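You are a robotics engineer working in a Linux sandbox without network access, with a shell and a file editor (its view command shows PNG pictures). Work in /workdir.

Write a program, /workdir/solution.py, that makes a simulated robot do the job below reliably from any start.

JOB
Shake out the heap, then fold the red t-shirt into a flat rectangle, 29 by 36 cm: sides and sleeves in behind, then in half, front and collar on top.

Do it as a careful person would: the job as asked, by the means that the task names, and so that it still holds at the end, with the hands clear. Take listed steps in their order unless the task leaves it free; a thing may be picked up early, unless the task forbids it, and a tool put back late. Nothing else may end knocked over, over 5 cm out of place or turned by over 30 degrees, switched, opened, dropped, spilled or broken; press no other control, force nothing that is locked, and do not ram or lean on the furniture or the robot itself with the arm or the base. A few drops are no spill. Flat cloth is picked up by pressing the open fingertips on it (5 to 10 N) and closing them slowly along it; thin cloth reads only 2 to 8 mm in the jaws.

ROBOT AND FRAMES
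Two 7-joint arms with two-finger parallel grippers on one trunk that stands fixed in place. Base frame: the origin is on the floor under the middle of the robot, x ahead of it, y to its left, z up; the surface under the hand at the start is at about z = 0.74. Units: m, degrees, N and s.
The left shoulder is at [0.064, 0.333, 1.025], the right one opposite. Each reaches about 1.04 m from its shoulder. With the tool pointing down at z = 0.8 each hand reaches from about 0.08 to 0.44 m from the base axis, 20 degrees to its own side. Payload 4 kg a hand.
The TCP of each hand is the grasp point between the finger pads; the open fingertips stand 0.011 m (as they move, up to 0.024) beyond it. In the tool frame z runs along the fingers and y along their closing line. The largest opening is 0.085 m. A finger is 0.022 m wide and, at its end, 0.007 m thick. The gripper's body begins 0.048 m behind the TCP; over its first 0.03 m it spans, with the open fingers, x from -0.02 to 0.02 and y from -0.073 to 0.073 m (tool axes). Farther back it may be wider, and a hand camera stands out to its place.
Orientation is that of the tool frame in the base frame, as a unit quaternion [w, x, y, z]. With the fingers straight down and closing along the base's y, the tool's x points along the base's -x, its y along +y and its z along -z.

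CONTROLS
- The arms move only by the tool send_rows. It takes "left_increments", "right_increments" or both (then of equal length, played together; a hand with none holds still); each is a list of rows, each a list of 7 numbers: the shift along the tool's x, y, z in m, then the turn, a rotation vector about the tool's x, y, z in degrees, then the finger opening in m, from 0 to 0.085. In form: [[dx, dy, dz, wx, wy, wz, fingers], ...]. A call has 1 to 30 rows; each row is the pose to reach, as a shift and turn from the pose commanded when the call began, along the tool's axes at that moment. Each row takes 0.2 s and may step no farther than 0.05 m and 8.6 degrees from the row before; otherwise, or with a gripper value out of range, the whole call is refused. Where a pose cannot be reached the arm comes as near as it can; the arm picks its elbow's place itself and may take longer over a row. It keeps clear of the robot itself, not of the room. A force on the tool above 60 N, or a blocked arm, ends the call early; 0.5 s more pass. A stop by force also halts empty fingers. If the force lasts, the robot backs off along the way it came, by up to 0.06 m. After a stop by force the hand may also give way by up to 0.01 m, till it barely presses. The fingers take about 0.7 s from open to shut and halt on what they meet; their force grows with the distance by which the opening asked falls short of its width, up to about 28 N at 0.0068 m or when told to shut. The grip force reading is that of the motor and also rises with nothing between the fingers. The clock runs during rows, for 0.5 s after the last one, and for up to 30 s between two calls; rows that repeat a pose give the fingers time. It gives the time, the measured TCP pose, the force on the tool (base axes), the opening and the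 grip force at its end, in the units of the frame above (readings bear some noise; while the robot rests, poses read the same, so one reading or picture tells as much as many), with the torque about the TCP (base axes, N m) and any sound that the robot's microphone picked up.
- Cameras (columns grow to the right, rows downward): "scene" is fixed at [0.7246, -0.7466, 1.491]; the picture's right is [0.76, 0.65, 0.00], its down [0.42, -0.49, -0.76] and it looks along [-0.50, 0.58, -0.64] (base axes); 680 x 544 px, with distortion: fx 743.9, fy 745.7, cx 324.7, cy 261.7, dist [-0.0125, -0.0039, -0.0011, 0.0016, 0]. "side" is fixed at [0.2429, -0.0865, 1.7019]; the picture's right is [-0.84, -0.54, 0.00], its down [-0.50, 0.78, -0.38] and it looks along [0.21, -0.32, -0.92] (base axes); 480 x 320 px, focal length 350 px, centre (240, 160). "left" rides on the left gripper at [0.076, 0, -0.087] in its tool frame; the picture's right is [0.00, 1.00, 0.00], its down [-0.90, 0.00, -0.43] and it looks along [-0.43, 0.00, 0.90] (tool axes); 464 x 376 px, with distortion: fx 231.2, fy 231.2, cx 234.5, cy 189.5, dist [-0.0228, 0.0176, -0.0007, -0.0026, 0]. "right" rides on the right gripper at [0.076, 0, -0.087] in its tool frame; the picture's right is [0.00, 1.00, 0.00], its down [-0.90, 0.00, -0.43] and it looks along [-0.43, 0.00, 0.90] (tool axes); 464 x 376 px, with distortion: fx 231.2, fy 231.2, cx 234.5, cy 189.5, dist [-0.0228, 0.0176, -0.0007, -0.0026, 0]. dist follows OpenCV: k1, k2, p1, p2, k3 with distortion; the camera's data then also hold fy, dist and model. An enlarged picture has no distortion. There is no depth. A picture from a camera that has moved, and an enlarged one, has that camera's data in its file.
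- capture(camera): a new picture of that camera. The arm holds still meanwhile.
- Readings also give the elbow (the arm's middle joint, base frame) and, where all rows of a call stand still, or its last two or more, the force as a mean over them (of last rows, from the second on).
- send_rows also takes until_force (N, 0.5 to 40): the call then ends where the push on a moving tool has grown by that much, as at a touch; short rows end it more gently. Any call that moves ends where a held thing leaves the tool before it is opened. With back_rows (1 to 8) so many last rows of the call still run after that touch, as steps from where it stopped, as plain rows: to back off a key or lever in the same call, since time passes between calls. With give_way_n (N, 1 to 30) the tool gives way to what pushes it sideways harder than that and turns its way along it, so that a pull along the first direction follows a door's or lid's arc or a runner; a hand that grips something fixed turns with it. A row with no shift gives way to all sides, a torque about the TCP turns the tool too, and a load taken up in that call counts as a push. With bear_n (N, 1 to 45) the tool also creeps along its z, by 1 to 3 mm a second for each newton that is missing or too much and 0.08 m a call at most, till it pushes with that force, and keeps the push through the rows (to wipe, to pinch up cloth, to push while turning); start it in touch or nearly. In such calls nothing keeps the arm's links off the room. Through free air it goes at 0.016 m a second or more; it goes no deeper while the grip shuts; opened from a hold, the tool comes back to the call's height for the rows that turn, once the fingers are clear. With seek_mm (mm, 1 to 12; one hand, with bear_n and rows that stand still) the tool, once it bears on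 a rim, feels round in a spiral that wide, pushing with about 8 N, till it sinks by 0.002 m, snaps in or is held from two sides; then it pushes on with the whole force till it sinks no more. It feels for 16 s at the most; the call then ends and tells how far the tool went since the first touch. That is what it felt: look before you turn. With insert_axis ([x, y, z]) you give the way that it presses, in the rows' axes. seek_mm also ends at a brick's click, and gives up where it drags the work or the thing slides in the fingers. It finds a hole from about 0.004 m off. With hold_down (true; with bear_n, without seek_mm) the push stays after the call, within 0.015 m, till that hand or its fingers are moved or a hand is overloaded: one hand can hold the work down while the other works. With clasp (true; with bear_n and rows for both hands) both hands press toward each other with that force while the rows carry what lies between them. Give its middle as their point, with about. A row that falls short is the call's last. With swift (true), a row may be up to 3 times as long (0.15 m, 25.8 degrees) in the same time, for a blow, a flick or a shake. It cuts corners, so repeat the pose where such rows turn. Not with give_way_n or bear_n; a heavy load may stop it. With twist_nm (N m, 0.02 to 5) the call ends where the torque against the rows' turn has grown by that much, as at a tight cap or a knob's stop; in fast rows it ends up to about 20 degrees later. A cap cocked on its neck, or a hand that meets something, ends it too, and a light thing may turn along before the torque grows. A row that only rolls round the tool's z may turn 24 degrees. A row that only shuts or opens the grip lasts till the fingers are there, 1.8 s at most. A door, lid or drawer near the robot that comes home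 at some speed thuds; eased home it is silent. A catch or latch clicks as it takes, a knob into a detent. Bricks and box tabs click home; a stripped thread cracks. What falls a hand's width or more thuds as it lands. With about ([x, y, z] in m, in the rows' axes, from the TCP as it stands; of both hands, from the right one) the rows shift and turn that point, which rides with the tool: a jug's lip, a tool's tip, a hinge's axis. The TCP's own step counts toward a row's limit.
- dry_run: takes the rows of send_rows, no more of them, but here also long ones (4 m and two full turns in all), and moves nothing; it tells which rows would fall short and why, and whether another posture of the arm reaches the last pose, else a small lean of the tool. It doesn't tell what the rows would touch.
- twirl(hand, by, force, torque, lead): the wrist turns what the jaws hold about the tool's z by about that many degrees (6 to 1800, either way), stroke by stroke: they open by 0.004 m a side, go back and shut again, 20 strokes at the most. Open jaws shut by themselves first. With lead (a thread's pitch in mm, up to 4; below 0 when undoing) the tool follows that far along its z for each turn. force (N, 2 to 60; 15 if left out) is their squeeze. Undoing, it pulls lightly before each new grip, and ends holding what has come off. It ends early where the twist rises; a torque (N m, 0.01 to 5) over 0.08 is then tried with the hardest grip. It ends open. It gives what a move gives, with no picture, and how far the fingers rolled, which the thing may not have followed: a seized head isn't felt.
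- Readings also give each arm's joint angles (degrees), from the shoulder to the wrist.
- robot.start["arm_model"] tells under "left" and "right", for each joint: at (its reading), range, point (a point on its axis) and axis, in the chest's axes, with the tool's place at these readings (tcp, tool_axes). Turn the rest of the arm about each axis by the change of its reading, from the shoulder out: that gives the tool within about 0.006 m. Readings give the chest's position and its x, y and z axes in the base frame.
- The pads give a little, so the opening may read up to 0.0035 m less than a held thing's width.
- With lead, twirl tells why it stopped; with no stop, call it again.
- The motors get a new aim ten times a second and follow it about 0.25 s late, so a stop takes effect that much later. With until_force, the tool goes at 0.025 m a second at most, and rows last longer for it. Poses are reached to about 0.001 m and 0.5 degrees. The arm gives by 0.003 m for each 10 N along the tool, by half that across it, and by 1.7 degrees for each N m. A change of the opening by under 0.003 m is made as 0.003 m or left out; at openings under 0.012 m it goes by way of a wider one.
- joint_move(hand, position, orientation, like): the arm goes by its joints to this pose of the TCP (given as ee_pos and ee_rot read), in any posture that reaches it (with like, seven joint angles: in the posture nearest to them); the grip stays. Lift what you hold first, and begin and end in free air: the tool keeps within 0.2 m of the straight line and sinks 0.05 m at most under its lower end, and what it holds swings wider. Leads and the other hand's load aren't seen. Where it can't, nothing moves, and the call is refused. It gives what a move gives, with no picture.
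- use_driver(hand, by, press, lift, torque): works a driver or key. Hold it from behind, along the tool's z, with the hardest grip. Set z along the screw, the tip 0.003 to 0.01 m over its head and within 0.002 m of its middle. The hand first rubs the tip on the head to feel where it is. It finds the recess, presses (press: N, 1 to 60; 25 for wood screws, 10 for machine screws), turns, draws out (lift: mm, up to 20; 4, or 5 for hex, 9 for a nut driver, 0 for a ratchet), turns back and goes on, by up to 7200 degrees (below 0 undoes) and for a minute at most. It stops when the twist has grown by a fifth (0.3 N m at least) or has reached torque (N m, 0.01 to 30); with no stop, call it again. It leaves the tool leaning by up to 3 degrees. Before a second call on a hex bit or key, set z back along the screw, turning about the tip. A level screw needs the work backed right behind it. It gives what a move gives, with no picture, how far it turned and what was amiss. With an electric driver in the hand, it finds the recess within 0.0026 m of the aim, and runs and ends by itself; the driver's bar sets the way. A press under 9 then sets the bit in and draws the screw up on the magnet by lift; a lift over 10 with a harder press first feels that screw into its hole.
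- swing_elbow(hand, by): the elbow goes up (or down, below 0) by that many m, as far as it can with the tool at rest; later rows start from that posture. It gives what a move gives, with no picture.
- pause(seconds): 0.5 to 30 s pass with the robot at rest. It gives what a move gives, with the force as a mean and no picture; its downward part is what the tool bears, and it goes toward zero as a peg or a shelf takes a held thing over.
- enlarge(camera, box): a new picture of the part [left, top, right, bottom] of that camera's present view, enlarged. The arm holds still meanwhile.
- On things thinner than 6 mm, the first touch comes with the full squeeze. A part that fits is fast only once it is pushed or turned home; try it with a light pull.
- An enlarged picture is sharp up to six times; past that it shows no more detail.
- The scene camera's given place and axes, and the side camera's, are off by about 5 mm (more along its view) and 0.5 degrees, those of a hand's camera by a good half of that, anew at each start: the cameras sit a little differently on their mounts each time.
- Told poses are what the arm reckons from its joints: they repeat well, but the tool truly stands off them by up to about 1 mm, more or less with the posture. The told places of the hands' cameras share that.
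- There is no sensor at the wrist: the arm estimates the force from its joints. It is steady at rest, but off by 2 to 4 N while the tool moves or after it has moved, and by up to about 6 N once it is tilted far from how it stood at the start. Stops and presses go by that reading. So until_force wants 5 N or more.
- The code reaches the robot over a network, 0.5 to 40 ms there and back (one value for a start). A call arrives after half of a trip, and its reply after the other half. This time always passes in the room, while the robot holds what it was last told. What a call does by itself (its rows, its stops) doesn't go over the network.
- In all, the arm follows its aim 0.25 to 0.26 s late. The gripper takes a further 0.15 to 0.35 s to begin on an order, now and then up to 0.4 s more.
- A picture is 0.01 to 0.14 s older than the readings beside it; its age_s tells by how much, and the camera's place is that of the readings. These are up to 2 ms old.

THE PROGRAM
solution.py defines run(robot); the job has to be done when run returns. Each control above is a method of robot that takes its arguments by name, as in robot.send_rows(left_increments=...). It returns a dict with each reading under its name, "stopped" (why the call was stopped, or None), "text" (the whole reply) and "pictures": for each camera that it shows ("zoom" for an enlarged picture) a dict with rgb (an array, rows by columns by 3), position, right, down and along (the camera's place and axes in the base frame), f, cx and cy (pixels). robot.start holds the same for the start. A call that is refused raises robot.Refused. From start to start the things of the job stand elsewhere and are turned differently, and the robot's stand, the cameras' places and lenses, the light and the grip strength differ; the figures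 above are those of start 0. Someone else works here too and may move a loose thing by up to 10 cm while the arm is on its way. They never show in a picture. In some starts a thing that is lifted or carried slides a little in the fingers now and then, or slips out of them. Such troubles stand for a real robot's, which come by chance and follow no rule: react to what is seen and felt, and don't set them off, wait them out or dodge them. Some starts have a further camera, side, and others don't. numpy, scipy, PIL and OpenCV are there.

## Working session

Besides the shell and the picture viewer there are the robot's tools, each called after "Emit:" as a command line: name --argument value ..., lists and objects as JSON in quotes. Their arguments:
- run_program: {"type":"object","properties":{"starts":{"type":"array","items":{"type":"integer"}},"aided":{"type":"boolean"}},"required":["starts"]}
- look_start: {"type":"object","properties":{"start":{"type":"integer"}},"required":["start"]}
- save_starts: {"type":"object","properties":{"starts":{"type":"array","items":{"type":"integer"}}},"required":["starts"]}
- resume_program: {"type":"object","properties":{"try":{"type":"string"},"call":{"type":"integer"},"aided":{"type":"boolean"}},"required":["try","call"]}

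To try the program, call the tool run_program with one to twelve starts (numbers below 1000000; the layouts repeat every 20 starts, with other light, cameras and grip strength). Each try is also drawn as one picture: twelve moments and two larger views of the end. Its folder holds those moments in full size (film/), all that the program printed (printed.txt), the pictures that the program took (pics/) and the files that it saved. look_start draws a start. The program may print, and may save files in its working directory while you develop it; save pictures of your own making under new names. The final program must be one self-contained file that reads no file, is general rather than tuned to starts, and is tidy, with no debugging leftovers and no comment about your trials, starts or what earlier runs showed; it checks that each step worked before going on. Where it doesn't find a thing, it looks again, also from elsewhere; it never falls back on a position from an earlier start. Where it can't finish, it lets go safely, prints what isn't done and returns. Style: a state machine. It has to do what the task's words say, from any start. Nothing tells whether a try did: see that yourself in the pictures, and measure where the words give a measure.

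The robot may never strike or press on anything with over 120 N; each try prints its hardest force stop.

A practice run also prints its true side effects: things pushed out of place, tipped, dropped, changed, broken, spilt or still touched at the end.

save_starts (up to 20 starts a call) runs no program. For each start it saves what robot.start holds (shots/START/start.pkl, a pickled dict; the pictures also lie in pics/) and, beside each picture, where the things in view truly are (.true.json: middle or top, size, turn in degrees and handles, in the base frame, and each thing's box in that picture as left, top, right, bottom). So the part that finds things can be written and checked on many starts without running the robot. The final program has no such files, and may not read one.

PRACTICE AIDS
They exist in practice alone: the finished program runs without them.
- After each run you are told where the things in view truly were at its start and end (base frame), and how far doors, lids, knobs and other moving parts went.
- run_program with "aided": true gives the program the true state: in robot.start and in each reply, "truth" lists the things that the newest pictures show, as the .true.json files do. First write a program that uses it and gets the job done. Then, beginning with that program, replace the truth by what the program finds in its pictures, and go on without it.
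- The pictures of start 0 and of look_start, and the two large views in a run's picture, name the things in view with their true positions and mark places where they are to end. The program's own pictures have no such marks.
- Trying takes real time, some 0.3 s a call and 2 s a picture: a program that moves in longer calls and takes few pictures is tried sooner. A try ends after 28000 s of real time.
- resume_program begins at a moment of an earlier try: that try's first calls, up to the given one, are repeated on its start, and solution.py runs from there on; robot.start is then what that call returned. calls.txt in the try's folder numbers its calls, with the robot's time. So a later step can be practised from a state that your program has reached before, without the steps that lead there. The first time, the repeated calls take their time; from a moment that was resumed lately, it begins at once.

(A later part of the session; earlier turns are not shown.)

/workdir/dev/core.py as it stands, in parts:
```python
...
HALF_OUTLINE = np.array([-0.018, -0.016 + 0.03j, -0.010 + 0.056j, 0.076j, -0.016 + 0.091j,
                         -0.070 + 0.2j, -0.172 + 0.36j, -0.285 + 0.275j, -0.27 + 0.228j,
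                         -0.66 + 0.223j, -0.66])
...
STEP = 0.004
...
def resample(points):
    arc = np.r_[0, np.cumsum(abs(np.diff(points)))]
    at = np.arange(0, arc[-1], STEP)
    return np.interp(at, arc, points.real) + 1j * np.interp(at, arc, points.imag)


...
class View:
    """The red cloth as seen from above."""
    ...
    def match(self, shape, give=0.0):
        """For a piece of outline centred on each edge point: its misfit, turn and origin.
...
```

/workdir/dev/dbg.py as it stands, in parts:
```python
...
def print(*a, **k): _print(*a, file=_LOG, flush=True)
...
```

```bash
cd /workdir && cat dev/dbg.py dev/x1.py dev/sum.sh dev/tops.py dev/fake.py dev/rec.py; ls; ls tries 2>/dev/null | head -50
```

```text
# ================================================================ DEV ONLY
import os, sys, time, pickle
np.set_printoptions(precision=3, suppress=True)
_LOG = open('log.txt', 'w') if 'runs' in os.getcwd() else sys.stdout
_print = print
def print(*a, **k): _print(*a, file=_LOG, flush=True)
START = int(''.join(c for c in os.getcwd().split('start')[-1].split('_')[0] if c.isdigit()) or 0) if 'start' in os.getcwd() else 0
class D: n = 0; calls = 0; state = ''; views = 0; last = None; arms = None; job = None
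def cell(p): q = (MAP_CORNER - p) / CELL; return int(round(q.imag)), int(round(q.real))
def truth():
    t = [t for t in D.arms.reading.get('truth', []) if 'own_corners' in t]
    return t[0] if t else None
_call = Arms.call
def call(self, control, **a):
    D.arms = self; t = self.reading['t']; w = time.time(); D.calls += 1
    try: r = _call(self, control, **a)
    except Exception as e: print('REFUSED', control, e); raise
    who = [sys._getframe(2).f_code.co_name]
    if control in ('send_rows', 'joint_move'):
        hs = [h for h in HANDS if h + '_increments' in a or a.get('hand') == h]; L = self.reading
        print(f"#{D.calls} {who[0]}/{control[0]}{len(a.get(hs[0]+'_increments', []))} {L['t']-t:.1f}s r{time.time()-w:.0f} t{L['t']}", *[f"|{h[0]} {np.round(L[h+'_ee_pos'],3)} F{np.round(L[h+'_force']).astype(int).tolist()} o{L[h+'_opening']*1000:.1f} q{np.round(L[h+'_joint angles']).astype(int).tolist()}".replace(', ', ',') for h in hs])
        if r['stopped']: print('   STOP', r['stopped'][:110])
        for l in r['text'].split('\n'):
            if 'short' in l or 'sound' in l: print('   TEXT', l[:300])
    elif control == 'dry_run':
        if 'short' in r['text']: print('   DRY', r['text'][:200])
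    elif control in ('capture', 'enlarge'):
        D.n += 1; p = r['pictures'][a['camera'] if control == 'capture' else 'zoom']
        pickle.dump(dict(pic=p, rep={k: v for k, v in r.items() if k != 'pictures'}), open(f"snap_{D.n:03d}_{a['camera']}_{D.state if control == 'capture' else 'zoom'}.pkl", 'wb'))
    return r
Arms.call = call
def save_top():
    cv2.imwrite(D.name, D.last)
_view = View.__init__
def view(self, *a, **k):
    _view(self, *a, **k)
    if D.arms is None: return
    im = self.image[..., ::-1].copy(); t = truth(); D.views += 1
    if t:
        for n, c in zip('HhSsN', t['own_corners'] + [t['neck']]):
            u, v = cell(c[0] + 1j * c[1]); cv2.circle(im, (u, v), 2, (255, 255, 0), -1); cv2.putText(im, n, (u + 4, v), 0, 0.5, (255, 255, 0), 1)
        print('   TRUTH', t['own_corners'], 'neck', t['neck'], 'open', t['lies_open'], 'top', t['top_z'])
    D.last = im; D.name = f'top_{D.views:02d}_{D.state}.jpg'; save_top()
    if self.area > 0:
        rect = cv2.minAreaRect(np.c_[self.edge.real, self.edge.imag].astype(np.float32))
        s = Shirt(self, D.job.up if D.job else None)
        print(f'   VIEW {D.views} call {D.calls} area {self.area:.3f} rect {np.round(sorted(rect[1]),3)} fill {self.area/rect[1][0]/rect[1][1]:.2f} collar {s.misfit*1000:.1f} up {np.degrees(np.angle(s.up)):.0f} face {s.face_up} hem {s.hem_corner() is not None}')
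View.__init__ = view
_pinch = Handling.pinch
def pinch(self, points, headings, *a, **k):
    if D.last is not None:
        for h, p in points.items():
            cv2.line(D.last, cell(p - 0.011 * headings[h]), cell(p + 0.011 * headings[h]), (0, 255, 0), 2); cv2.putText(D.last, h[0], cell(p + 0.02), 0, 0.5, (0, 255, 0), 1)
        save_top()
    return _pinch(self, points, headings, *a, **k)
Handling.pinch = pinch
def drive(job, state, limit=14, tmax=330):
    t0 = job.arms.reading['t']; D.job = job
    for _ in range(limit):
        D.state = state.__name__; print('STATE', D.state)
        state = state()
        if not state or job.arms.reading['t'] - t0 > tmax: break
def closeups(job):
    if job.arms.miss({h: look_goal(h) for h in HANDS}) > 0.05: return
    for h in HANDS:
        p = job.arms.picture(h); c = job.view.cloth.mean(); u, v = project(p, xyz(c, 0.76)[None]); u, v = int(u[0]), int(v[0])
        r = job.arms.call('enlarge', camera=h, box=[max(0, u - 100), max(0, v - 81), min(464, u + 100), min(376, v + 81)])
        cv2.imwrite(f'end_{h}.jpg', r['pictures']['zoom']['rgb'][..., ::-1])
    cv2.imwrite('end_scene.jpg', job.arms.picture('scene')['rgb'][..., ::-1])
_strip = Strip.__init__
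def strip(self, *a):
    _strip(self, *a)
    print(f'   STRIP wav {self.waviness*1000:.1f} len {self.length:.3f} widths', np.array([self.width(p * self.length) for p in np.linspace(0.15, 0.95, 9)]))
Strip.__init__ = strip
def run(robot):
    job = Job(robot); Job.WIPE = (0.06, 0.09, 0.04)[START % 3]
    drive(job, job.begin, 30, 300); closeups(job)
#!/bin/bash
for d in /workdir/runs/$1_*; do echo "== $(basename $d)"; awk '/^STATE/{printf "%s%s", (n++?" > ":""), $2} /^#/{t=$5; c=$1; w=$2} /VIEW/&&!/area 0.0|area 0.1[0-3]/{printf " [v%s a%s c%s %s%s]", $2,$6,$(NF-6),($(NF-2)=="True"?"F":""),($NF=="True"?"H":"")} /left the tool/{printf " !SLIP(%s %s %s)", c,w,$6} /limit at|blocked/{printf " !FORCE(%s %s)",c,w} /TEXT.*short/{printf " !short(%s %s)",c,w} /REFUSED/{printf " !REFUSED"} END{print "",t}' $d/log.txt | sed 's/shake_out/rope/g; s/lay_by_//g; s/survey/sv/g'; done
import sys, glob, cv2, numpy as np, re
pre=sys.argv[1]; w=int(sys.argv[2]); pat=sys.argv[3] if len(sys.argv)>3 else ''; sel=sys.argv[4:] 
ds=sorted(glob.glob(f'/workdir/runs/{pre}_*'),key=lambda d:d)
if sel: ds=[d for d in ds if d.split('start')[-1] in sel]
per=2000//w; rows=[]
for d in ds:
    r=[]
    for f in sorted(glob.glob(d+'/top_*.jpg')):
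        if not re.search(pat,f.split('/')[-1]): continue
        im=cv2.imread(f)[20:460,90:600]; im=cv2.resize(im,(w,int(w*440/510)),interpolation=cv2.INTER_AREA)
        cv2.putText(im,d.split('/')[-1].replace('start','')+' '+f.split('/')[-1][4:-4],(3,14),0,0.45,(255,255,255),1,cv2.LINE_AA); r.append(im)
    if r: rows.append(r)
n=max(map(len,rows))
if 2*n<=per:
    k=per//n; rows=[r+[np.zeros_like(r[0])]*(n-len(r)) for r in rows]; rows=[sum(rows[i:i+k],[]) for i in range(0,len(rows),k)]
rows=[r[i:i+per] for r in rows for i in range(0,len(r),per)]; n=max(map(len,rows))
cv2.imwrite('/workdir/view/a.jpg',np.vstack([np.hstack(r+[np.zeros_like(r[0])]*(n-len(r))) for r in rows]))
# kinematics-free stand-in robot: replays saved pictures, checks row limits
import sys,pickle,glob,numpy as np,importlib.util
from scipy.spatial.transform import Rotation as Rot
class Fake:
    class Refused(Exception): pass
    def __init__(s,pics):
        s.start=pickle.load(open('/workdir/shots/1/start.pkl','rb')); s.st={k:v for k,v in s.start.items() if k!='pictures'}; s.pics=pics; s.i=0; s.log=[]
    def rep(s,**k): return {**s.st,'stopped':None,'text':'',**k}
    def send_rows(s,swift=False,**a):
        for h in('left','right'):
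            r=a.get(h+'_increments')
            if not r: continue
            r=np.array(r); assert len(r)<=30 and np.isfinite(r).all(); k=3 if swift else 1
            assert np.linalg.norm(np.diff(np.r_[np.zeros((1,3)),r[:,:3]],axis=0),axis=1).max()<=0.05*k
            Q=Rot.from_rotvec(np.r_[np.zeros((1,3)),r[:,3:6]],degrees=True); assert np.degrees((Q[:-1].inv()*Q[1:]).magnitude()).max()<=8.6*k
            R=Rot.from_quat(np.roll(s.st[h+'_ee_rot'],-1)); s.st[h+'_ee_pos']=(np.array(s.st[h+'_ee_pos'])+R.apply(r[-1,:3])).tolist()
            s.st[h+'_ee_rot']=np.roll((R*Q[-1]).as_quat(),1).tolist(); s.st[h+'_opening']=max(r[-1,6],0.004); n=len(r)
        s.st['t']=round(s.st['t']+0.2*n+0.5,1)
        return s.rep()
    def dry_run(s,**a): return {'stopped':None,'text':'every row is in reach'}
    def joint_move(s,hand,position,orientation,like=None):
        s.st[hand+'_ee_pos']=position; s.st[hand+'_ee_rot']=orientation; s.st[hand+'_joint angles']=like or [0]*7; return s.rep()
    def capture(s,camera):
        p=s.pics[min(s.i,len(s.pics)-1)]; s.i+=1; return s.rep(pictures={camera:p})
    def enlarge(s,camera,box): return s.rep(pictures={'zoom':s.pics[-1]})
    def pause(s,seconds): return s.rep()
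def load():
    sp=importlib.util.spec_from_file_location('sol','/workdir/solution.py'); m=importlib.util.module_from_spec(sp); sp.loader.exec_module(m); return m
def pics(run,ns): return [pickle.load(open(glob.glob(f'/workdir/runs/{run}/snap_{n:03d}_*.pkl')[0],'rb'))['pic'] for n in ns]
import sys,glob,pickle; sys.path.insert(0,'/workdir/dev')
from lib2 import *
from scipy.ndimage import gaussian_filter1d
DS=0.004
def resample(z,ds=DS):
    z=np.r_[z,z[0]]; s=np.r_[0,np.cumsum(abs(np.diff(z)))]; t=np.arange(0,s[-1],ds)
    return np.interp(t,s,z.real)+1j*np.interp(t,s,z.imag)
def contour(im):
    c,f=outline(redmask(im)); z=c[:,0]+1j*c[:,1]
    if np.sum((z.conj()*np.roll(z,-1)).imag)<0: z=z[::-1]
    z=gaussian_filter1d(z.real,1.5,mode='wrap')+1j*gaussian_filter1d(z.imag,1.5,mode='wrap')
    return resample(z),f
def match(z,t):
    n=len(t); W=z[(np.arange(len(z))[:,None]+np.arange(n))%len(z)]; m=W.mean(1); W=W-m[:,None]; t0=t-t.mean()
    r=W@t0.conj(); r/=abs(r); e=np.sqrt((abs(W-r[:,None]*t0)**2).mean(1))
    return e,r,m-r*t.mean()
def views(pat):
    for d in sorted(glob.glob(pat)):
        fs=sorted(glob.glob(d+'/snap_*_left_*.pkl'))
        for f in fs:
            n=int(f.split('snap_')[1][:3]); tag=f.split('_left_')[1][:-4]
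            g=d+f'/snap_{n+1:03d}_right_{tag}.pkl'
            if tag in('zoom','rope') or not os.path.exists(g): continue
            a,b=[pickle.load(open(x,'rb')) for x in (f,g)]
            yield d.split('/')[-1]+' '+tag,a,b
if __name__=='__main__':
    half=[(0,-0.02),(0.035,-0.018),(0.06,-0.011),(0.078,0),(0.091,-0.015),(0.206,-0.068),(0.356,-0.185)]
    P=np.array([b+1j*a for a,b in half]); P=np.r_[P[:0:-1].conj(),P]
    s=np.r_[0,np.cumsum(abs(np.diff(P)))]; s-=s[-1]/2; t=np.arange(-50,51)*DS; T=np.interp(t,s,P.real)+1j*np.interp(t,s,P.imag)
    out=np.full((1100,1100,3),255,np.uint8); rng=np.random.default_rng(0)
    for name,a,b in list(views('/workdir/runs/006_start*'))+list(views('/workdir/runs/005_start*')):
        im,_=mosaic([a['pic'],b['pic']]); z,f=contour(im); e,r,o=match(z,T); i=np.argmin(e)
        tr=[t for t in b['rep']['truth'] if 'own_corners' in t][0]; N=tr['neck'][0]+1j*tr['neck'][1]
        print(name,round(e[i]*1000,1),'neck err',np.round((N-o[i])/r[i],3),'area',round(f.sum()*RES**2,3),tr['lies_open'])
        if e[i]<0.005 and abs(N-o[i])<0.05:
            w=(z-o[i])/r[i]
            if w[np.argmax(abs(w.imag))].imag<0: w=w.conj()
            cv2.polylines(out,[np.c_[550+w.imag*1300,60-w.real*1300].astype(np.int32)],True,[int(v) for v in rng.integers(0,220,3)],1,cv2.LINE_AA)
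    for k in range(-8,16):
        cv2.line(out,(550+k*65,0),(550+k*65,1100),(220,220,220) if k%2 else (170,170,170)); cv2.line(out,(0,60+k*65),(1100,60+k*65),(220,220,220) if k%2 else (170,170,170))
    cv2.imwrite('/workdir/view/a.jpg',out)
dev
pics
runs
shots
solution.py
start0
view
```

```bash
cd /workdir && sed -n 365,495p dev/core.py; ls runs | tr '\n' ' '; bash dev/sum.sh 010
```

```text
    def reachable(self, *legs):
        rows = self.rows(legs, 0.09, 16)[:30]
        return "short" not in self.call("dry_run", **self.increments(rows))["text"]

    def move(self, *legs, pace=1, **options):
        """Go through the legs, passing over any that fall short; true if the last is reached."""
        if pace > 1:
            options["swift"] = True
        legs = list(legs)
        while legs:
            rows = self.rows(legs, 0.045 * pace, 8 * pace)
            sent = rows[:30]
            reply = self.call("send_rows", **self.increments(sent), **options)
            arrived = self.miss(sent[-1][1]) < 0.025
            number, goals = sent[-1] if arrived else min(sent, key=lambda row: self.miss(row[1]))
            self.opening.update({hand: goal.opening for hand, goal in goals.items()})
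            if reply["stopped"] or (arrived and len(rows) == len(sent)):
                return arrived and not reply["stopped"]
            last = dict(rows)
            legs = [last[later] for later in range(number + (not arrived), len(legs))]
        return False

    def joint_move(self, hand, goal):
        try:
            self.call("joint_move", hand=hand, position=goal.position.tolist(),
                      orientation=np.roll(goal.rotation.as_quat(), 1).tolist(),
                      like=[0, -5, -25, 55, 12, 104, -22])
        except self.robot.Refused:
            return False
        return True

    def wound_up(self, hand):
        return np.abs(self.reading[hand + "_joint angles"][::2]).max() > 100


def look_goal(hand, shift=0j):
    heading = np.exp(-0.14j * SIDE[hand])
    return Goal(xyz(0.36 + 1j * (MID_Y + 0.16 * SIDE[hand]) + shift, 1.38), tool(heading, 30 * heading), WIDE)


def park_goal(hand):
    return free_goal(hand, 0.25 + 0.68j * SIDE[hand], 1.2, 20, WIDE)


def easy_heading(hand, stations):
    """Which way the camera should face, +1 or -1 along the ridge, at (point, ridge) stations."""
    def worst_roll(sign):
        rolls = np.unwrap([np.angle(sign * ridge / outward(hand, point)) for point, ridge in stations])
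        return np.abs(rolls).max()
    return min((1, -1), key=worst_roll)


def share_out(first, second):
    """Two points, given to the hands so that the arms do not cross."""
    def cost(left, right):
        a, b = SHOULDER["left"], SHOULDER["right"]
        crossed = (((b - a) / (left - a)).imag * ((right - a) / (left - a)).imag < 0
                   and ((a - b) / (right - b)).imag * ((left - b) / (right - b)).imag < 0)
        return crossed + abs(left - a) ** 2 + abs(right - b) ** 2
    return dict(zip(HANDS, min((first, second), (second, first), key=lambda pair: cost(*pair))))


def halfway_goal(hand, position):
    """A low place between the position and the look pose, in front of the shelf."""
    return xyz((flat(position) + flat(look_goal(hand).position)) / 2, max(position[2], TABLE_Z + 0.17))


class Handling:
    """What the hands do with cloth."""

    def __init__(self, robot):
        self.arms = Arms(robot)

    def look(self, z=TABLE_Z + 0.008, shift=0j):
        """Bring the empty hands up over the table; the view that their cameras give."""
        arms = self.arms
        goals = {hand: look_goal(hand, shift) for hand in HANDS}
        back = {hand: Goal(halfway_goal(hand, arms.position(hand))) for hand in HANDS}
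        if not arms.move(back, goals, pace=2):
            for hand in HANDS:
                if arms.point(hand).real > SHELF_X:
                    arms.move({hand: Goal(halfway_goal(hand, arms.position(hand)))})
        for hand in HANDS:
            if arms.wound_up(hand) or arms.miss({hand: goals[hand]}) > 0.03:
                arms.joint_move(hand, goals[hand])
        return View([arms.picture(hand) for hand in HANDS], z)

    def pinch(self, points, headings, leans=None):
        """Press the open fingertips on the cloth and close them: a ridge along the heading."""
        arms, via, above, down = self.arms, {}, {}, {}
        far = any(point.real > SHELF_X for point in points.values())
        for hand, point in points.items():
            lean = easy_lean(hand, xyz(point, TABLE_Z + 0.05), leans[hand] if leans else 0j, 1j * headings[hand])
            rotation = tool(headings[hand], lean)
            position = xyz(point, TABLE_Z + 0.009) - rotation.apply([0, 0, FINGERTIP])
            via[hand] = Goal(halfway_goal(hand, position), rotation, PINCH)
            above[hand] = Goal(position + [0, 0, 0.06 if far else 0.12], rotation, PINCH)
            down[hand] = Goal(position)
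        for hand in HANDS:
            if hand not in points and not arms.holding([hand]):
                via[hand] = above[hand] = park_goal(hand)
        if not arms.move(*[via] * far, above, {**down, "rows": 3}, pace=2):
            return False
        arms.move({**{hand: Goal() for hand in points}, "rows": 3},
                  {hand: Goal(opening=SHUT) for hand in points}, bear_n=7)
        if any(arms.gap(hand) > 0.014 for hand in points):
            arms.move({hand: Goal(opening=SHUT) for hand in points})
        return arms.holding(points)

    def pinch_tip(self, hand, view, tip):
        inward = view.inward(tip)
        heading = inward * easy_heading(hand, [(tip, inward)])
        return self.pinch({hand: tip + 0.02 * inward}, {hand: heading})

    def pinch_pair(self, first, second):
        """Pinch two points with the ridges in line."""
        points = share_out(first, second)
        ridge = unit(points["left"] - points["right"])
        return self.pinch(points, {hand: ridge * easy_heading(hand, [(points[hand], ridge), (0.5 + 0.28j * SIDE[hand], 1j)])
                                   for hand in HANDS})

    def release(self, hands=HANDS, wipe=0j):
        """Let go, stroke the pinched edge flat along wipe and lift the fingers off."""
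        arms = self.arms
        arms.move({hand: Goal(opening=0.035) for hand in hands})
        legs = [{hand: easy_goal(hand, arms.point(hand) + part * wipe, arms.position(hand)[2] + rise,
                                 arms.heading(hand), arms.lean(hand)) for hand in hands}
                for part, rise in ((1, 0), (1.2, 0.06))]
        arms.move({**legs[0], "rows": 2}, legs[1])

    def shake(self, hands):
002_start0 003_start1 003_start2 004_start3 005_start0 005_start1 005_start10 005_start11 005_start15 005_start19 005_start2 005_start3 005_start4 005_start5 005_start6 005_start7 006_start0 006_start1 006_start2 006_start3 006_start4 006_start5 007_start1 008_start0 008_start1 008_start2 008_start3 008_start4 008_start5 009_start2 010_start10 010_start11 010_start6 010_start7 010_start8 010_start9 011_start2 011_start3 == 010_start10
begin > sv > pick_up > rope > rope !SLIP(#16 shake_and_trail/s12 (right) > recover > sv > pick_up > rope > rope > rope > rope > tips !short(#58 shake_and_lay/s12) !short(#59 shake_and_lay/s10) > sv > pick_up > rope > rope > rope > rope > tips !short(#103 shake_and_lay/s12) !short(#104 shake_and_lay/s10) > sv [v13 a0.177 c4.1 ] t310.3
== 010_start11
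begin > sv > pick_up > start_afresh > sv > pick_up > rope > rope > rope > tips > sv [v6 a0.223 c1.0 F] > shoulders > side [v7 a0.259 c4.5 ] > sv [v8 a0.259 c4.5 ] > pick_up > rope > rope > tips !short(#81 shake_and_lay/s12) !short(#82 shake_and_lay/s10) > sv [v11 a0.188 c1.5 F] > shoulders > side [v12 a0.261 c4.8 ] t300.9
== 010_start6
begin > sv > pick_up > rope > rope [v3 a0.148 c5.1 ] > tips > sv [v4 a0.218 c4.1 ] > pick_up > rope > tips > sv [v6 a0.207 c4.1 F] > pick_up > rope > tips > sv [v8 a0.218 c1.4 ] > shoulders > side [v9 a0.262 c4.0 F] > sv [v10 a0.310 c5.4 H] > pick_up > rope > tips !short(#103 shake_and_lay/s12) !short(#104 shake_and_lay/s10) > sv [v12 a0.195 c4.5 ] t311.5
== 010_start7
begin > sv > pick_up > rope > rope > tips > sv [v4 a0.216 c1.6 ] > shoulders > side [v5 a0.275 c3.8 F] !short(#48 shake_and_lay/s14) !short(#49 shake_and_lay/s12) > sv [v6 a0.285 c3.9 H] > turn_over > sv [v7 a0.297 c1.3 FH] > fold_first_side > fold_second_side [v8 a0.258 c4.2 H] > fold_in_half [v9 a0.168 c5.9 ] > start_afresh > sv [v10 a0.170 c5.8 ] > pick_up > rope > tips > sv [v12 a0.146 c4.9 ] > pick_up > rope > tips t318.3
== 010_start8
begin > sv > pick_up > rope > rope [v3 a0.141 c5.3 ] > tips > sv [v4 a0.210 c2.0 ] > shoulders > side [v5 a0.261 c4.8 F] > sv [v6 a0.288 c4.9 H] > pick_up > rope !SLIP(#56 shake_and_trail/s12 (left) > recover > sv > pick_up > rope > rope > tips > sv [v10 a0.168 c5.5 ] > pick_up > rope > tips > sv [v12 a0.209 c4.9 ] > pick_up > rope t315.8
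== 010_start9
begin > sv > pick_up > rope > rope > tips > sv [v4 a0.213 c4.2 ] > pick_up > rope > tips > sv [v6 a0.211 c1.5 F] > shoulders > side [v7 a0.253 c4.9 ] > sv [v8 a0.253 c4.9 ] > pick_up > rope > rope > tips !SLIP(#80 shake_and_lay/s2 (right) > recover > rope > rope > rope > rope t316.7
```

```bash
cd /workdir && python3 dev/tops.py 010 280 'survey|side|half' && sed -n 340,366p dev/core.py
```

```text
            shifts = {hand: goals[hand].position - now[hand].position for hand in now}
            turns = {hand: (now[hand].rotation.inv() * goals[hand].rotation).as_rotvec() for hand in now}
            count = int(np.ceil(max(leg.get("rows", 1),
                                    *(np.linalg.norm(shift) / step for shift in shifts.values()),
                                    *(np.degrees(np.linalg.norm(by)) / turn for by in turns.values()))))
            for part in np.arange(1, count + 1) / count:
                rows.append((number, {hand: Goal(now[hand].position + part * shifts[hand],
                                                 now[hand].rotation * Rotation.from_rotvec(part * turns[hand]),
                                                 goals[hand].opening) for hand in now}))
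            now = goals
        return rows

    def increments(self, rows):
        arguments = {}
        for hand in rows[0][1]:
            back, start = self.rotation(hand).inv(), self.position(hand)
            arguments[hand + "_increments"] = [
                np.r_[back.apply(goals[hand].position - start),
                      (back * goals[hand].rotation).as_rotvec(degrees=True), goals[hand].opening].tolist()
                for _, goals in rows]
        return arguments

    def miss(self, goals):
        return max(np.linalg.norm(goal.position - self.position(hand)) for hand, goal in goals.items())

    def reachable(self, *legs):
        rows = self.rows(legs, 0.09, 16)[:30]
```

View /workdir/view/a.jpg

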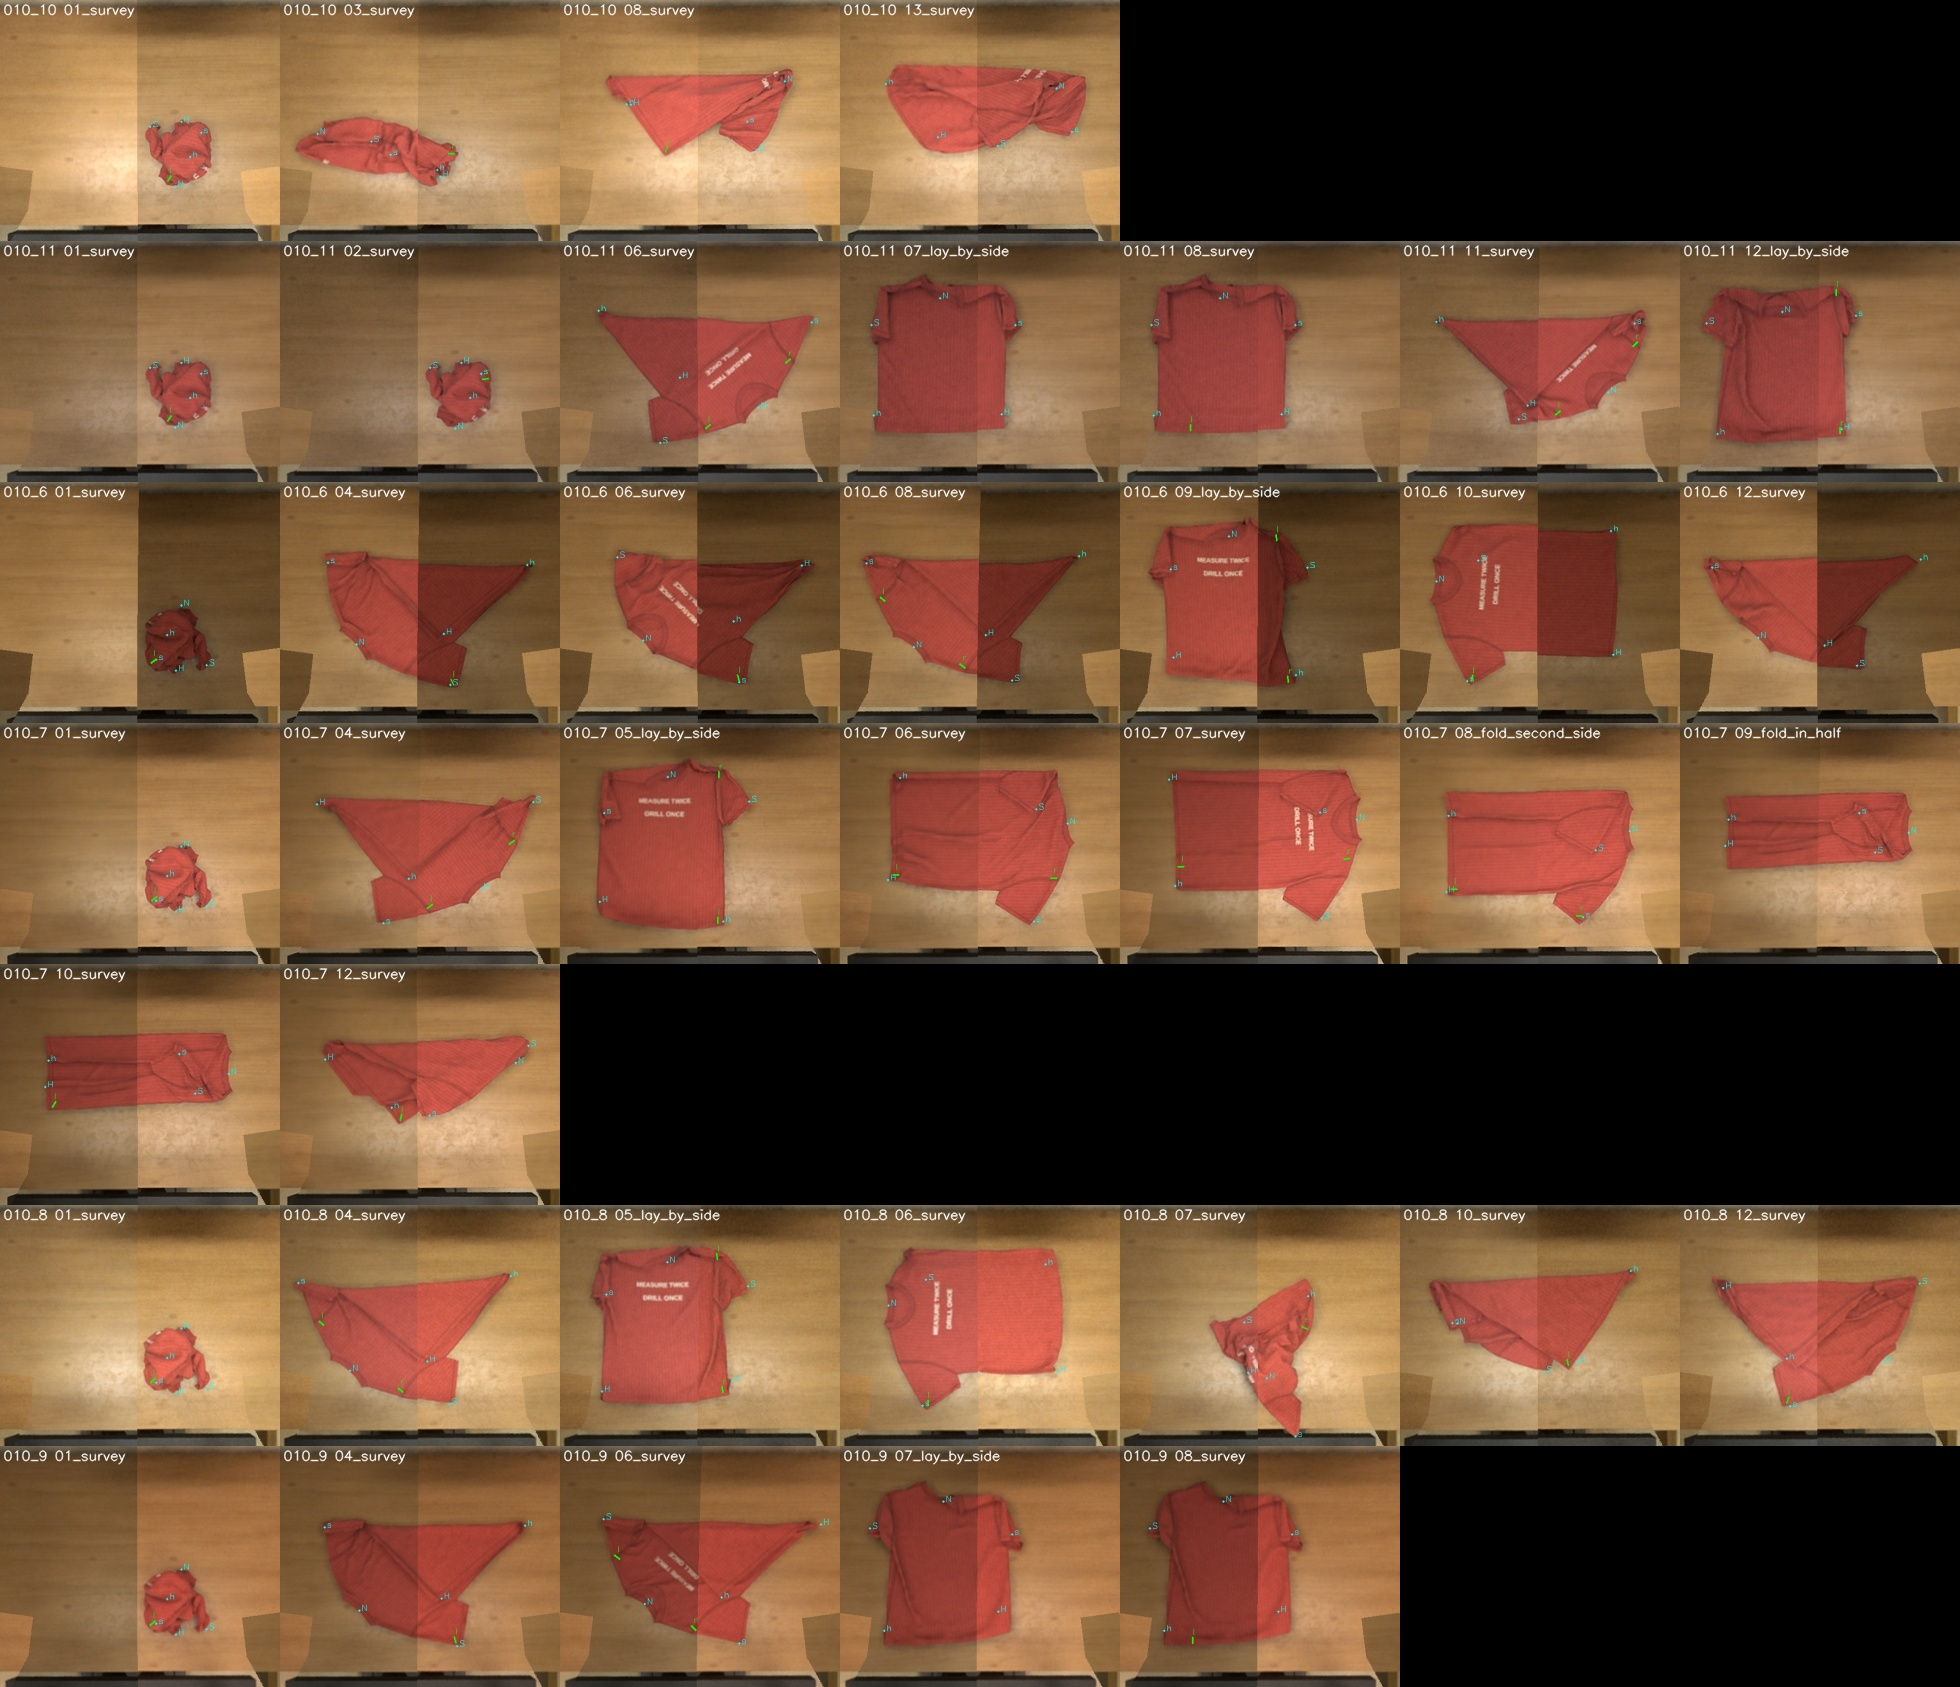

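```bash
cd /workdir && cat > dev/t3.py <<'EOF'
import sys,pickle,glob,os; sys.path.insert(0,'/workdir/dev')
import numpy as np, cv2
from core import *
def views(pat):
    for d in sorted(glob.glob(pat)):
        for f in sorted(glob.glob(d+'/snap_*_left_*.pkl')):
            n=int(f.split('snap_')[1][:3]); tag=f.split('_left_')[1][:-4]
            g=d+f'/snap_{n+1:03d}_right_{tag}.pkl'
            if tag in('zoom','rope','shake_out') or not os.path.exists(g): continue
            yield d.split('/')[-1].replace('start','')+f' {n} '+tag,[pickle.load(open(x,'rb')) for x in (f,g)]
def load(pats):
    out=[]
    for p in pats:
        for name,(a,b) in views(f'/workdir/runs/{p}_start*'):
            v=View([a['pic'],b['pic']]); tr=[t for t in b['rep'].get('truth',[]) if 'own_corners' in t]
            if v.area>0.13: 
                v.jpg=cv2.imencode('.jpg',v.image[...,::-1])[1]; del v.image
                out.append((name,v,tr[0] if tr else None))
    return out
if __name__=='__main__':
    pickle.dump(load(sys.argv[2:]),open(sys.argv[1],'wb'))
EOF
time python3 dev/t3.py /tmp/views_a.pkl 005 006 007 008 009 010
cat > dev/t4.py <<'EOF'
import sys,pickle; sys.path.insert(0,'/workdir/dev')
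from core import *
V=pickle.load(open('/tmp/views_a.pkl','rb'))
half=resample(HALF_OUTLINE)
def tmpl(a,b): return np.r_[np.conj(half[round(a/STEP):0:-1]),half[:round(b/STEP)+1]], round(a/STEP)
def best(v,a,b,give):
    res=[]
    for (p,q) in {(a,b),(b,a)}:
        t,off=tmpl(p,q); m,tu,o=v.match(t,give); i=np.argmin(m); n=(i-len(t)//2+off)%len(v.edge)
        res.append((m[i],v.edge[n]))
    return min(res,key=lambda r:r[0])
for name,v,tr in V:
    if not tr or v.area>0.235: continue
    N=tr['neck'][0]+1j*tr['neck'][1]
    s=f'{name:28s} a{v.area:.3f} '
    for a,b,g in((0.18,0.18,0.75),(0.12,0.12,0.75),(0.1,0.3,0.75),(0.1,0.46,0.75),(0.05,0.46,0.75)):
        m,p=best(v,a,b,g); s+=f'| {m*1000:4.1f} {abs(p-N)*100:4.1f} '
    print(s)
EOF
python3 dev/t4.py
```

```text
005_0 7 laid                 a0.154 |  5.0 48.8 |  3.3 23.4 |  6.2 24.6 |  8.8 52.4 |  5.5 52.4 
005_1 7 laid                 a0.160 |  4.1  6.2 |  3.3 10.7 |  5.2  7.5 |  7.3  7.6 |  5.0  5.2 
005_11 7 laid                a0.200 |  4.3 15.5 |  2.6  0.4 |  3.3  1.0 |  4.4  0.7 |  2.9  0.4 
005_15 7 laid                a0.214 |  4.5 44.5 |  3.0 13.4 |  5.3  2.4 |  5.6  2.4 |  5.0 57.9 
005_15 16 laid2              a0.216 |  4.9 14.6 |  3.4 13.1 |  5.5  1.9 |  5.6  1.5 |  4.3  1.4 
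005_19 7 laid                a0.172 |  1.0  0.7 |  1.0  0.7 |  1.5  0.7 |  4.7  1.0 |  4.2  1.4 
005_19 16 laid2              a0.232 |  4.1  4.5 |  3.2 52.9 |  4.6 52.9 |  6.7 13.4 |  5.1 13.1 
005_2 7 laid                 a0.186 |  1.3  0.4 |  1.5  0.1 |  1.3  0.4 |  3.3  0.8 |  2.7  1.2 
005_2 16 laid2               a0.207 |  3.9 39.3 |  3.1 27.3 |  4.3  6.6 |  6.2 17.9 |  5.4 18.1 
005_3 7 laid                 a0.171 |  3.8 10.6 |  3.1 11.8 |  4.4 11.0 |  7.1  5.2 |  6.2 58.8 
005_3 16 laid2               a0.215 |  3.8 19.2 |  2.9 47.6 |  3.7 18.4 |  7.2 17.0 |  5.7 17.2 
005_4 7 laid                 a0.179 |  4.5 42.1 |  3.5 15.3 |  4.3 28.2 |  8.9 51.3 |  3.5 56.7 
005_4 16 laid2               a0.224 |  2.9  1.5 |  2.1 24.7 |  4.6 56.7 |  7.8 14.5 |  6.4 61.1 
005_6 7 laid                 a0.198 |  1.0  0.4 |  0.8  0.4 |  0.9  0.4 |  3.0  0.0 |  3.0  0.0 
005_6 16 laid2               a0.153 |  2.0  0.1 |  1.3  0.1 |  3.4  0.1 |  7.6 43.3 |  6.0 45.8 
005_7 7 laid                 a0.192 |  1.0  0.4 |  1.1  0.4 |  0.9  0.4 |  3.0  0.5 |  2.8  0.5 
005_7 16 laid2               a0.218 |  4.0 14.4 |  3.8 52.2 |  4.3 14.0 |  5.0  1.2 |  3.4  1.2 
006_0 6 laid                 a0.182 |  1.7  0.2 |  0.9  0.4 |  1.3  0.2 |  1.8  0.2 |  1.8  0.2 
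006_1 8 laid                 a0.203 |  3.8  0.4 |  2.9  0.4 |  2.6  0.6 |  3.0  0.4 |  2.5  0.6 
006_2 6 laid                 a0.213 |  2.8  0.5 |  1.6  0.5 |  2.2  0.8 |  2.7  0.8 |  2.3  0.8 
006_2 20 laid3               a0.229 |  4.5 53.8 |  3.1 53.9 |  4.1 36.4 |  6.2 26.3 |  5.7 59.6 
006_3 7 laid                 a0.170 |  2.4  0.5 |  2.2  0.5 |  2.8  0.5 |  5.4  0.5 |  5.3 37.9 
006_4 6 laid                 a0.201 |  0.8  0.4 |  0.7  0.4 |  1.0  0.4 |  1.8  0.4 |  1.7  0.4 
006_5 6 laid                 a0.203 |  1.9  1.1 |  1.9  1.2 |  1.8  1.1 |  2.3  1.3 |  1.6  1.5 
008_0 5 survey               a0.213 |  3.9  0.3 |  2.8  0.3 |  3.2  0.5 |  3.7  0.5 |  2.9  0.5 
008_1 5 survey               a0.194 |  0.9  0.5 |  0.8  0.5 |  1.0  0.5 |  1.3  0.5 |  1.3  0.5 
008_1 10 survey              a0.190 |  1.5  0.6 |  1.0  0.6 |  1.3  0.6 |  2.2  0.6 |  2.2  0.6 
008_1 16 fold_in_half        a0.184 |  4.7 17.8 |  1.5  1.0 |  5.4 55.3 |  6.5 26.4 |  5.0 27.5 
008_2 5 survey               a0.201 |  1.2  0.6 |  0.9  0.7 |  1.3  0.6 |  2.1  0.6 |  2.0  0.7 
008_3 5 survey               a0.171 |  2.5  0.6 |  1.1  0.3 |  1.3  0.6 |  3.0  0.6 |  2.8  0.6 
008_3 12 survey              a0.174 |  4.3 12.8 |  2.8 61.9 |  5.0  4.7 |  6.6  4.8 |  5.3 27.9 
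008_3 14 survey              a0.180 |  4.6 41.6 |  3.6  5.0 |  4.1 41.6 |  6.0 44.6 |  5.3 44.6 
008_4 7 survey               a0.162 |  5.4 65.2 |  3.4  6.9 |  5.2 32.9 |  6.4 30.5 |  4.6 31.3 
008_4 9 survey               a0.219 |  4.7 47.4 |  3.3 24.1 |  4.8 24.1 |  7.3 15.8 |  4.6 22.1 
008_4 12 survey              a0.161 |  5.0  4.9 |  3.8 28.5 |  4.2 28.1 |  6.9 51.0 |  4.4 30.4 
008_4 14 survey              a0.212 |  4.0 10.5 |  3.6 10.3 |  4.2 10.5 |  6.2 10.5 |  5.2 56.6 
008_5 12 survey              a0.178 |  1.3  1.1 |  1.0  1.1 |  1.8  1.1 |  2.0  1.1 |  2.0  1.1 
008_5 14 survey              a0.233 |  1.6  1.2 |  1.2  1.2 |  0.9  1.2 |  4.4  1.2 |  4.4  1.2 
010_10 10 survey             a0.133 |  5.0 52.9 |  3.4  6.6 |  5.8  7.5 |  7.3 22.0 |  5.3 23.2 
010_10 16 survey             a0.177 |  4.1 35.9 |  4.3 51.1 |  4.0 20.2 |  7.7 19.0 |  5.4 53.8 
010_11 8 survey              a0.223 |  1.0  1.0 |  0.7  1.0 |  0.7  1.0 |  2.7  0.9 |  2.7  1.0 
010_11 16 survey             a0.188 |  1.5  0.8 |  1.2  0.8 |  1.3  0.8 |  3.0  1.0 |  2.8  1.0 
010_6 5 survey               a0.218 |  4.1  1.2 |  3.2  0.8 |  3.2  1.2 |  4.5  0.8 |  3.8  1.2 
010_6 8 survey               a0.207 |  4.1 14.2 |  3.3 31.2 |  3.8  1.3 |  5.7  0.9 |  4.6  0.9 
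010_6 11 survey              a0.218 |  1.4  0.9 |  1.1  0.9 |  1.3  0.5 |  2.9  0.5 |  3.0  0.7 
010_6 18 survey              a0.195 |  4.5  1.1 |  3.2 32.2 |  2.4  1.1 |  4.6  0.7 |  4.4  0.3 
010_7 5 survey               a0.216 |  1.6  0.6 |  1.2  0.6 |  1.4  0.9 |  2.0  0.9 |  1.8  0.9 
010_7 15 fold_in_half        a0.170 |  5.0 18.1 |  1.5  1.1 |  5.4 39.2 |  7.0 44.7 |  5.4 44.0 
010_7 17 survey              a0.170 |  5.0 18.1 |  1.6  0.8 |  5.6 40.7 |  7.0 45.1 |  5.3 27.4 
010_7 20 survey              a0.146 |  4.9 39.7 |  4.1 53.5 |  3.1 53.1 |  6.8 36.0 |  5.1 33.4 
010_8 5 survey               a0.210 |  2.0  0.2 |  1.4  0.2 |  2.0  0.6 |  2.4  0.2 |  2.4  0.2 
010_8 15 survey              a0.168 |  5.5 13.4 |  3.1 60.7 |  4.5 59.6 |  7.2 26.5 |  5.3  2.7 
010_8 18 survey              a0.209 |  4.9  1.4 |  3.3 61.3 |  4.3  1.6 |  4.2  1.2 |  3.0  1.4 
010_9 5 survey               a0.213 |  4.2 13.4 |  3.4 26.5 |  3.6  0.9 |  3.8  0.9 |  2.5  0.9 
010_9 8 survey               a0.211 |  1.5  0.3 |  1.5  0.3 |  1.2  0.3 |  1.4  0.3 |  1.4  0.3 
real	0m10.275s
user	0m9.430s
sys	0m1.799s
```

```bash
cd /workdir && grep -h -A1 'TRUTH' runs/008_*/log.txt runs/010_*/log.txt | grep -v '^--' | paste - - | sed -E 's/.*open (True|False) top ([0-9.]+).*area ([0-9.]+).*face (True|False) hem (True|False)/\1 top \2 area \3 face \4 hem \5/' | awk '$5>0.2' | sort -k5,5n | awk '{printf "%s/%s ", $5, substr($1,1,1)}'; echo; python3 - <<'EOF'
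import json,glob
f=glob.glob('/workdir/shots/1/pics/*scene*.true.json')[0]
print(open(f).read()[:2500])
EOF
tail -5 runs/008_start1/printed.txt; ls runs/008_start1 | head -80 | tr '\n' ' '
```

```text
[0.426,/T [0.462,/T [0.462,/T [0.462,/T [0.462,/T [0.462,/T [0.462,/T [0.316,/T [0.421,/T [0.379,/T [0.448,/T [0.395,/T [0.395,/T [0.38,/T [0.297,/T [0.4,/T [0.316,/T [0.385,/T [0.385,/T [0.842,/T [0.467,/T [0.486,/T [0.682,/T [0.687,/T [0.337,/T [0.803,/T [0.437,/T [0.728,/T [0.347,/T [0.347,/T [0.426,/T [0.707,/T [0.429,/T [0.727,/T [0.738,/T [0.532,/T [0.491,/T [0.481,/T [0.455,/T [0.417,/T [0.455,/T [0.479,/T [0.423,/T [0.483,/T [0.457,/T [0.451,/T [0.426,/T [0.781,/T [0.82,/T [0.762,/T [0.467,/T [0.518,/T [0.432,/T [0.563,/T [0.463,/T [0.568,/T [0.751,/T [0.73,/T [0.441,/T [0.384,/T [0.719,/T [0.427,/T [0.748,/T [0.451,/T [0.485,/T [0.507,/T [0.453,/T [0.429,/T [0.491,/T [0.515,/T [0.528,/T [0.359,/T [0.462,/T [0.457,/T [0.748,/T [0.487,/T [0.457,/T [0.504,/T [0.49,/T [0.494,/T [0.504,/T [0.471,/T [0.521,/T [0.533,/T [0.468,/T [0.397,/T [0.484,/T [0.454,/T [0.47,/T [0.714,/T [0.691,/T [0.766,/T [0.464,/T [0.569,/T [0.561,/T [0.515,/T [0.469,/T [0.515,/T [0.433,/T [0.696,/T [0.861,/T [0.861,/T [0.49,/T [0.879,/T [0.531,/T [0.668,/T [0.668,/T [0.448,/T [0.448,/T [0.448,/T [0.448,/T [0.776,/T [0.367,/T [0.463,/T [0.525,/T [0.455,/T [0.482,/T [0.641,/T [0.447,/T [0.495,/T [0.576,/T [0.422,/T [0.511,/T [0.478,/T [0.461,/T [0.451,/T [0.467,/T [0.401,/T [0.45,/T [0.439,/T [0.575,/T [0.446,/T [0.426,/T [0.45,/T [0.423,/T [0.856,/T [0.424,/T [0.85,/T [0.599,/T 
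{"time_s": 0.0, "things": [{"name": "red work t-shirt", "centre": [0.454, -0.166, 0.79], "corners": [[0.356, -0.069, 0.757], [0.367, -0.277, 0.742], [0.562, -0.211, 0.817], [0.529, -0.09, 0.846]], "top_z": 0.887, "own_corners": [[0.363, -0.125, 0.742], [0.395, -0.145, 0.742], [0.36, -0.254, 0.76], [0.372, -0.211, 0.743]], "lies_open": 0.11, "neck": [0.511, -0.165, 0.829], "box": [249, 329, 469, 510]}]}
           ~~~~~~~~~~~~^^
Refused: 733 is not a number from 0 to 464
calls.txt film film.png log.txt pics printed.txt snap_001_left_survey.pkl snap_002_right_survey.pkl snap_003_right_shake_out.pkl snap_004_left_shake_out.pkl snap_005_left_survey.pkl snap_006_right_survey.pkl snap_007_left_survey.pkl snap_008_right_survey.pkl snap_009_right_shake_out.pkl snap_010_left_survey.pkl snap_011_right_survey.pkl snap_012_left_survey.pkl snap_013_right_survey.pkl snap_014_left_fold_second_side.pkl snap_015_right_fold_second_side.pkl snap_016_left_fold_in_half.pkl snap_017_right_fold_in_half.pkl snap_018_left_fold_in_half.pkl solution.py top_01_survey.jpg top_02_shake_out.jpg top_03_shake_out.jpg top_04_survey.jpg top_05_survey.jpg top_06_shake_out.jpg top_07_survey.jpg top_08_survey.jpg top_09_fold_second_side.jpg top_10_fold_in_half.jpg 
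```

```bash
cd /workdir && grep -h -A1 'TRUTH' runs/008_*/log.txt runs/010_*/log.txt | grep -v '^--' | paste - - | sed -E 's/.*open ([0-9.]+) top ([0-9.]+).*area ([0-9.]+).*/\3 \1 \2/' | awk '$1>0.225' | sort -n | awk '{printf "%s/%s/%s  ", $1,$2,$3}'; echo; tail -12 runs/010_start7/printed.txt | cut -c1-400
```

```text
0.233/0.7/0.772  0.238/0.68/0.789  0.253/0.73/0.78  0.253/0.73/0.78  0.253/0.73/0.785  0.253/0.73/0.785  0.257/0.75/0.773  0.258/0.74/0.771  0.259/0.75/0.798  0.259/0.75/0.798  0.261/0.75/0.778  0.261/0.76/0.764  0.261/0.76/0.798  0.262/0.75/0.802  0.267/0.79/0.779  0.275/0.79/0.797  0.280/0.81/0.771  0.285/0.83/0.775  0.288/0.83/0.775  0.288/0.84/0.779  0.297/0.86/0.768  0.299/0.85/0.768  0.308/0.88/0.767  0.310/0.88/0.766  
```

```bash
cd /workdir && sed -i 's/if not tr or v.area>0.235: continue/if not tr or v.area<=0.235: continue/; s/for a,b,g in(.*):/for a,b,g in((0.18,0.18,0.75),(0.1,0.3,0.75),(0.1,0.46,0.75)):/' dev/t4.py && python3 dev/t4.py; grep -h STRIP runs/0*/log.txt
```

```text
005_1 16 laid2               a0.240 |  4.8 62.3 |  4.4 13.7 |  7.3 11.9 
006_0 13 laid2               a0.303 |  1.3  0.5 |  0.8  0.5 |  1.7  0.5 
006_1 15 laid2               a0.262 |  1.2  0.8 |  0.9  0.8 |  1.4  0.8 
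006_2 13 laid2               a0.292 |  1.3  0.5 |  1.0  0.5 |  1.5  0.5 
006_3 14 laid2               a0.247 |  1.4  0.8 |  1.2  0.8 |  3.9  1.1 
006_4 13 laid2               a0.248 |  1.3  1.1 |  0.9  1.1 |  1.9  1.1 
006_5 13 laid2               a0.261 |  1.4  1.4 |  1.4  1.4 |  2.0  1.4 
006_5 19 laid3               a0.260 |  1.4  1.5 |  1.4  1.4 |  2.0  1.4 
008_0 7 survey               a0.267 |  1.8  0.4 |  1.7  0.4 |  5.6  2.7 
008_0 9 survey               a0.280 |  3.2  0.7 |  2.4  0.7 |  3.8  0.4 
008_1 12 survey              a0.299 |  2.3  0.8 |  2.0  0.8 |  6.0 29.7 
008_1 14 fold_second_side    a0.261 |  4.1 13.5 |  2.2  1.4 |  4.1  0.9 
008_2 7 survey               a0.253 |  1.1  0.5 |  1.1  0.5 |  3.4  0.5 
008_2 9 survey               a0.253 |  1.1  0.3 |  1.1  0.3 |  3.6  0.3 
008_2 11 survey              a0.238 |  1.6  0.6 |  1.3  0.6 |  3.5  0.6 
008_2 13 survey              a0.257 |  2.5  0.6 |  3.0  0.8 |  6.6  0.8 
008_2 15 survey              a0.288 |  2.8  1.1 |  1.9  1.1 |  6.3 30.0 
008_3 7 survey               a0.308 |  2.2  0.9 |  2.3  0.9 |  5.2  1.2 
010_11 10 lay_by_side        a0.259 |  4.5  4.7 |  3.6 23.4 |  7.1 27.4 
010_11 12 survey             a0.259 |  4.5 14.6 |  3.6 14.2 |  7.2 27.5 
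010_11 18 lay_by_side        a0.261 |  4.8 14.7 |  5.5 49.7 |  6.3 25.8 
010_6 13 lay_by_side         a0.262 |  4.0 13.2 |  3.5 13.2 |  4.6 14.2 
010_6 15 survey              a0.310 |  1.8  0.5 |  2.1  0.5 |  2.5  0.5 
010_7 7 lay_by_side          a0.275 |  3.8 14.7 |  3.1 15.1 |  5.3 15.9 
010_7 9 survey               a0.285 |  3.9  0.5 |  2.8  0.8 |  3.8  0.4 
010_7 11 survey              a0.297 |  1.3  0.4 |  1.8  0.4 |  3.2  0.5 
010_7 13 fold_second_side    a0.258 |  4.2  1.2 |  2.2  1.2 |  4.6  0.6 
010_8 7 lay_by_side          a0.261 |  4.8 15.6 |  4.0 26.1 |  7.1 25.9 
010_8 9 survey               a0.288 |  3.3  0.2 |  3.6  0.2 |  3.7  0.2 
010_9 10 lay_by_side         a0.253 |  4.9 45.8 |  5.4  2.4 |  8.1 52.4 
010_9 12 survey              a0.253 |  4.9 45.8 |  5.3  2.2 |  8.2 52.5 
   STRIP wav 1.4 len 0.679 widths [0.408 0.471 0.468 0.412 0.373 0.372 0.372 0.369 0.37 ]
   STRIP wav 1.2 len 0.675 widths [0.252 0.25  0.251 0.251 0.254 0.256 0.26  0.261 0.261]
```

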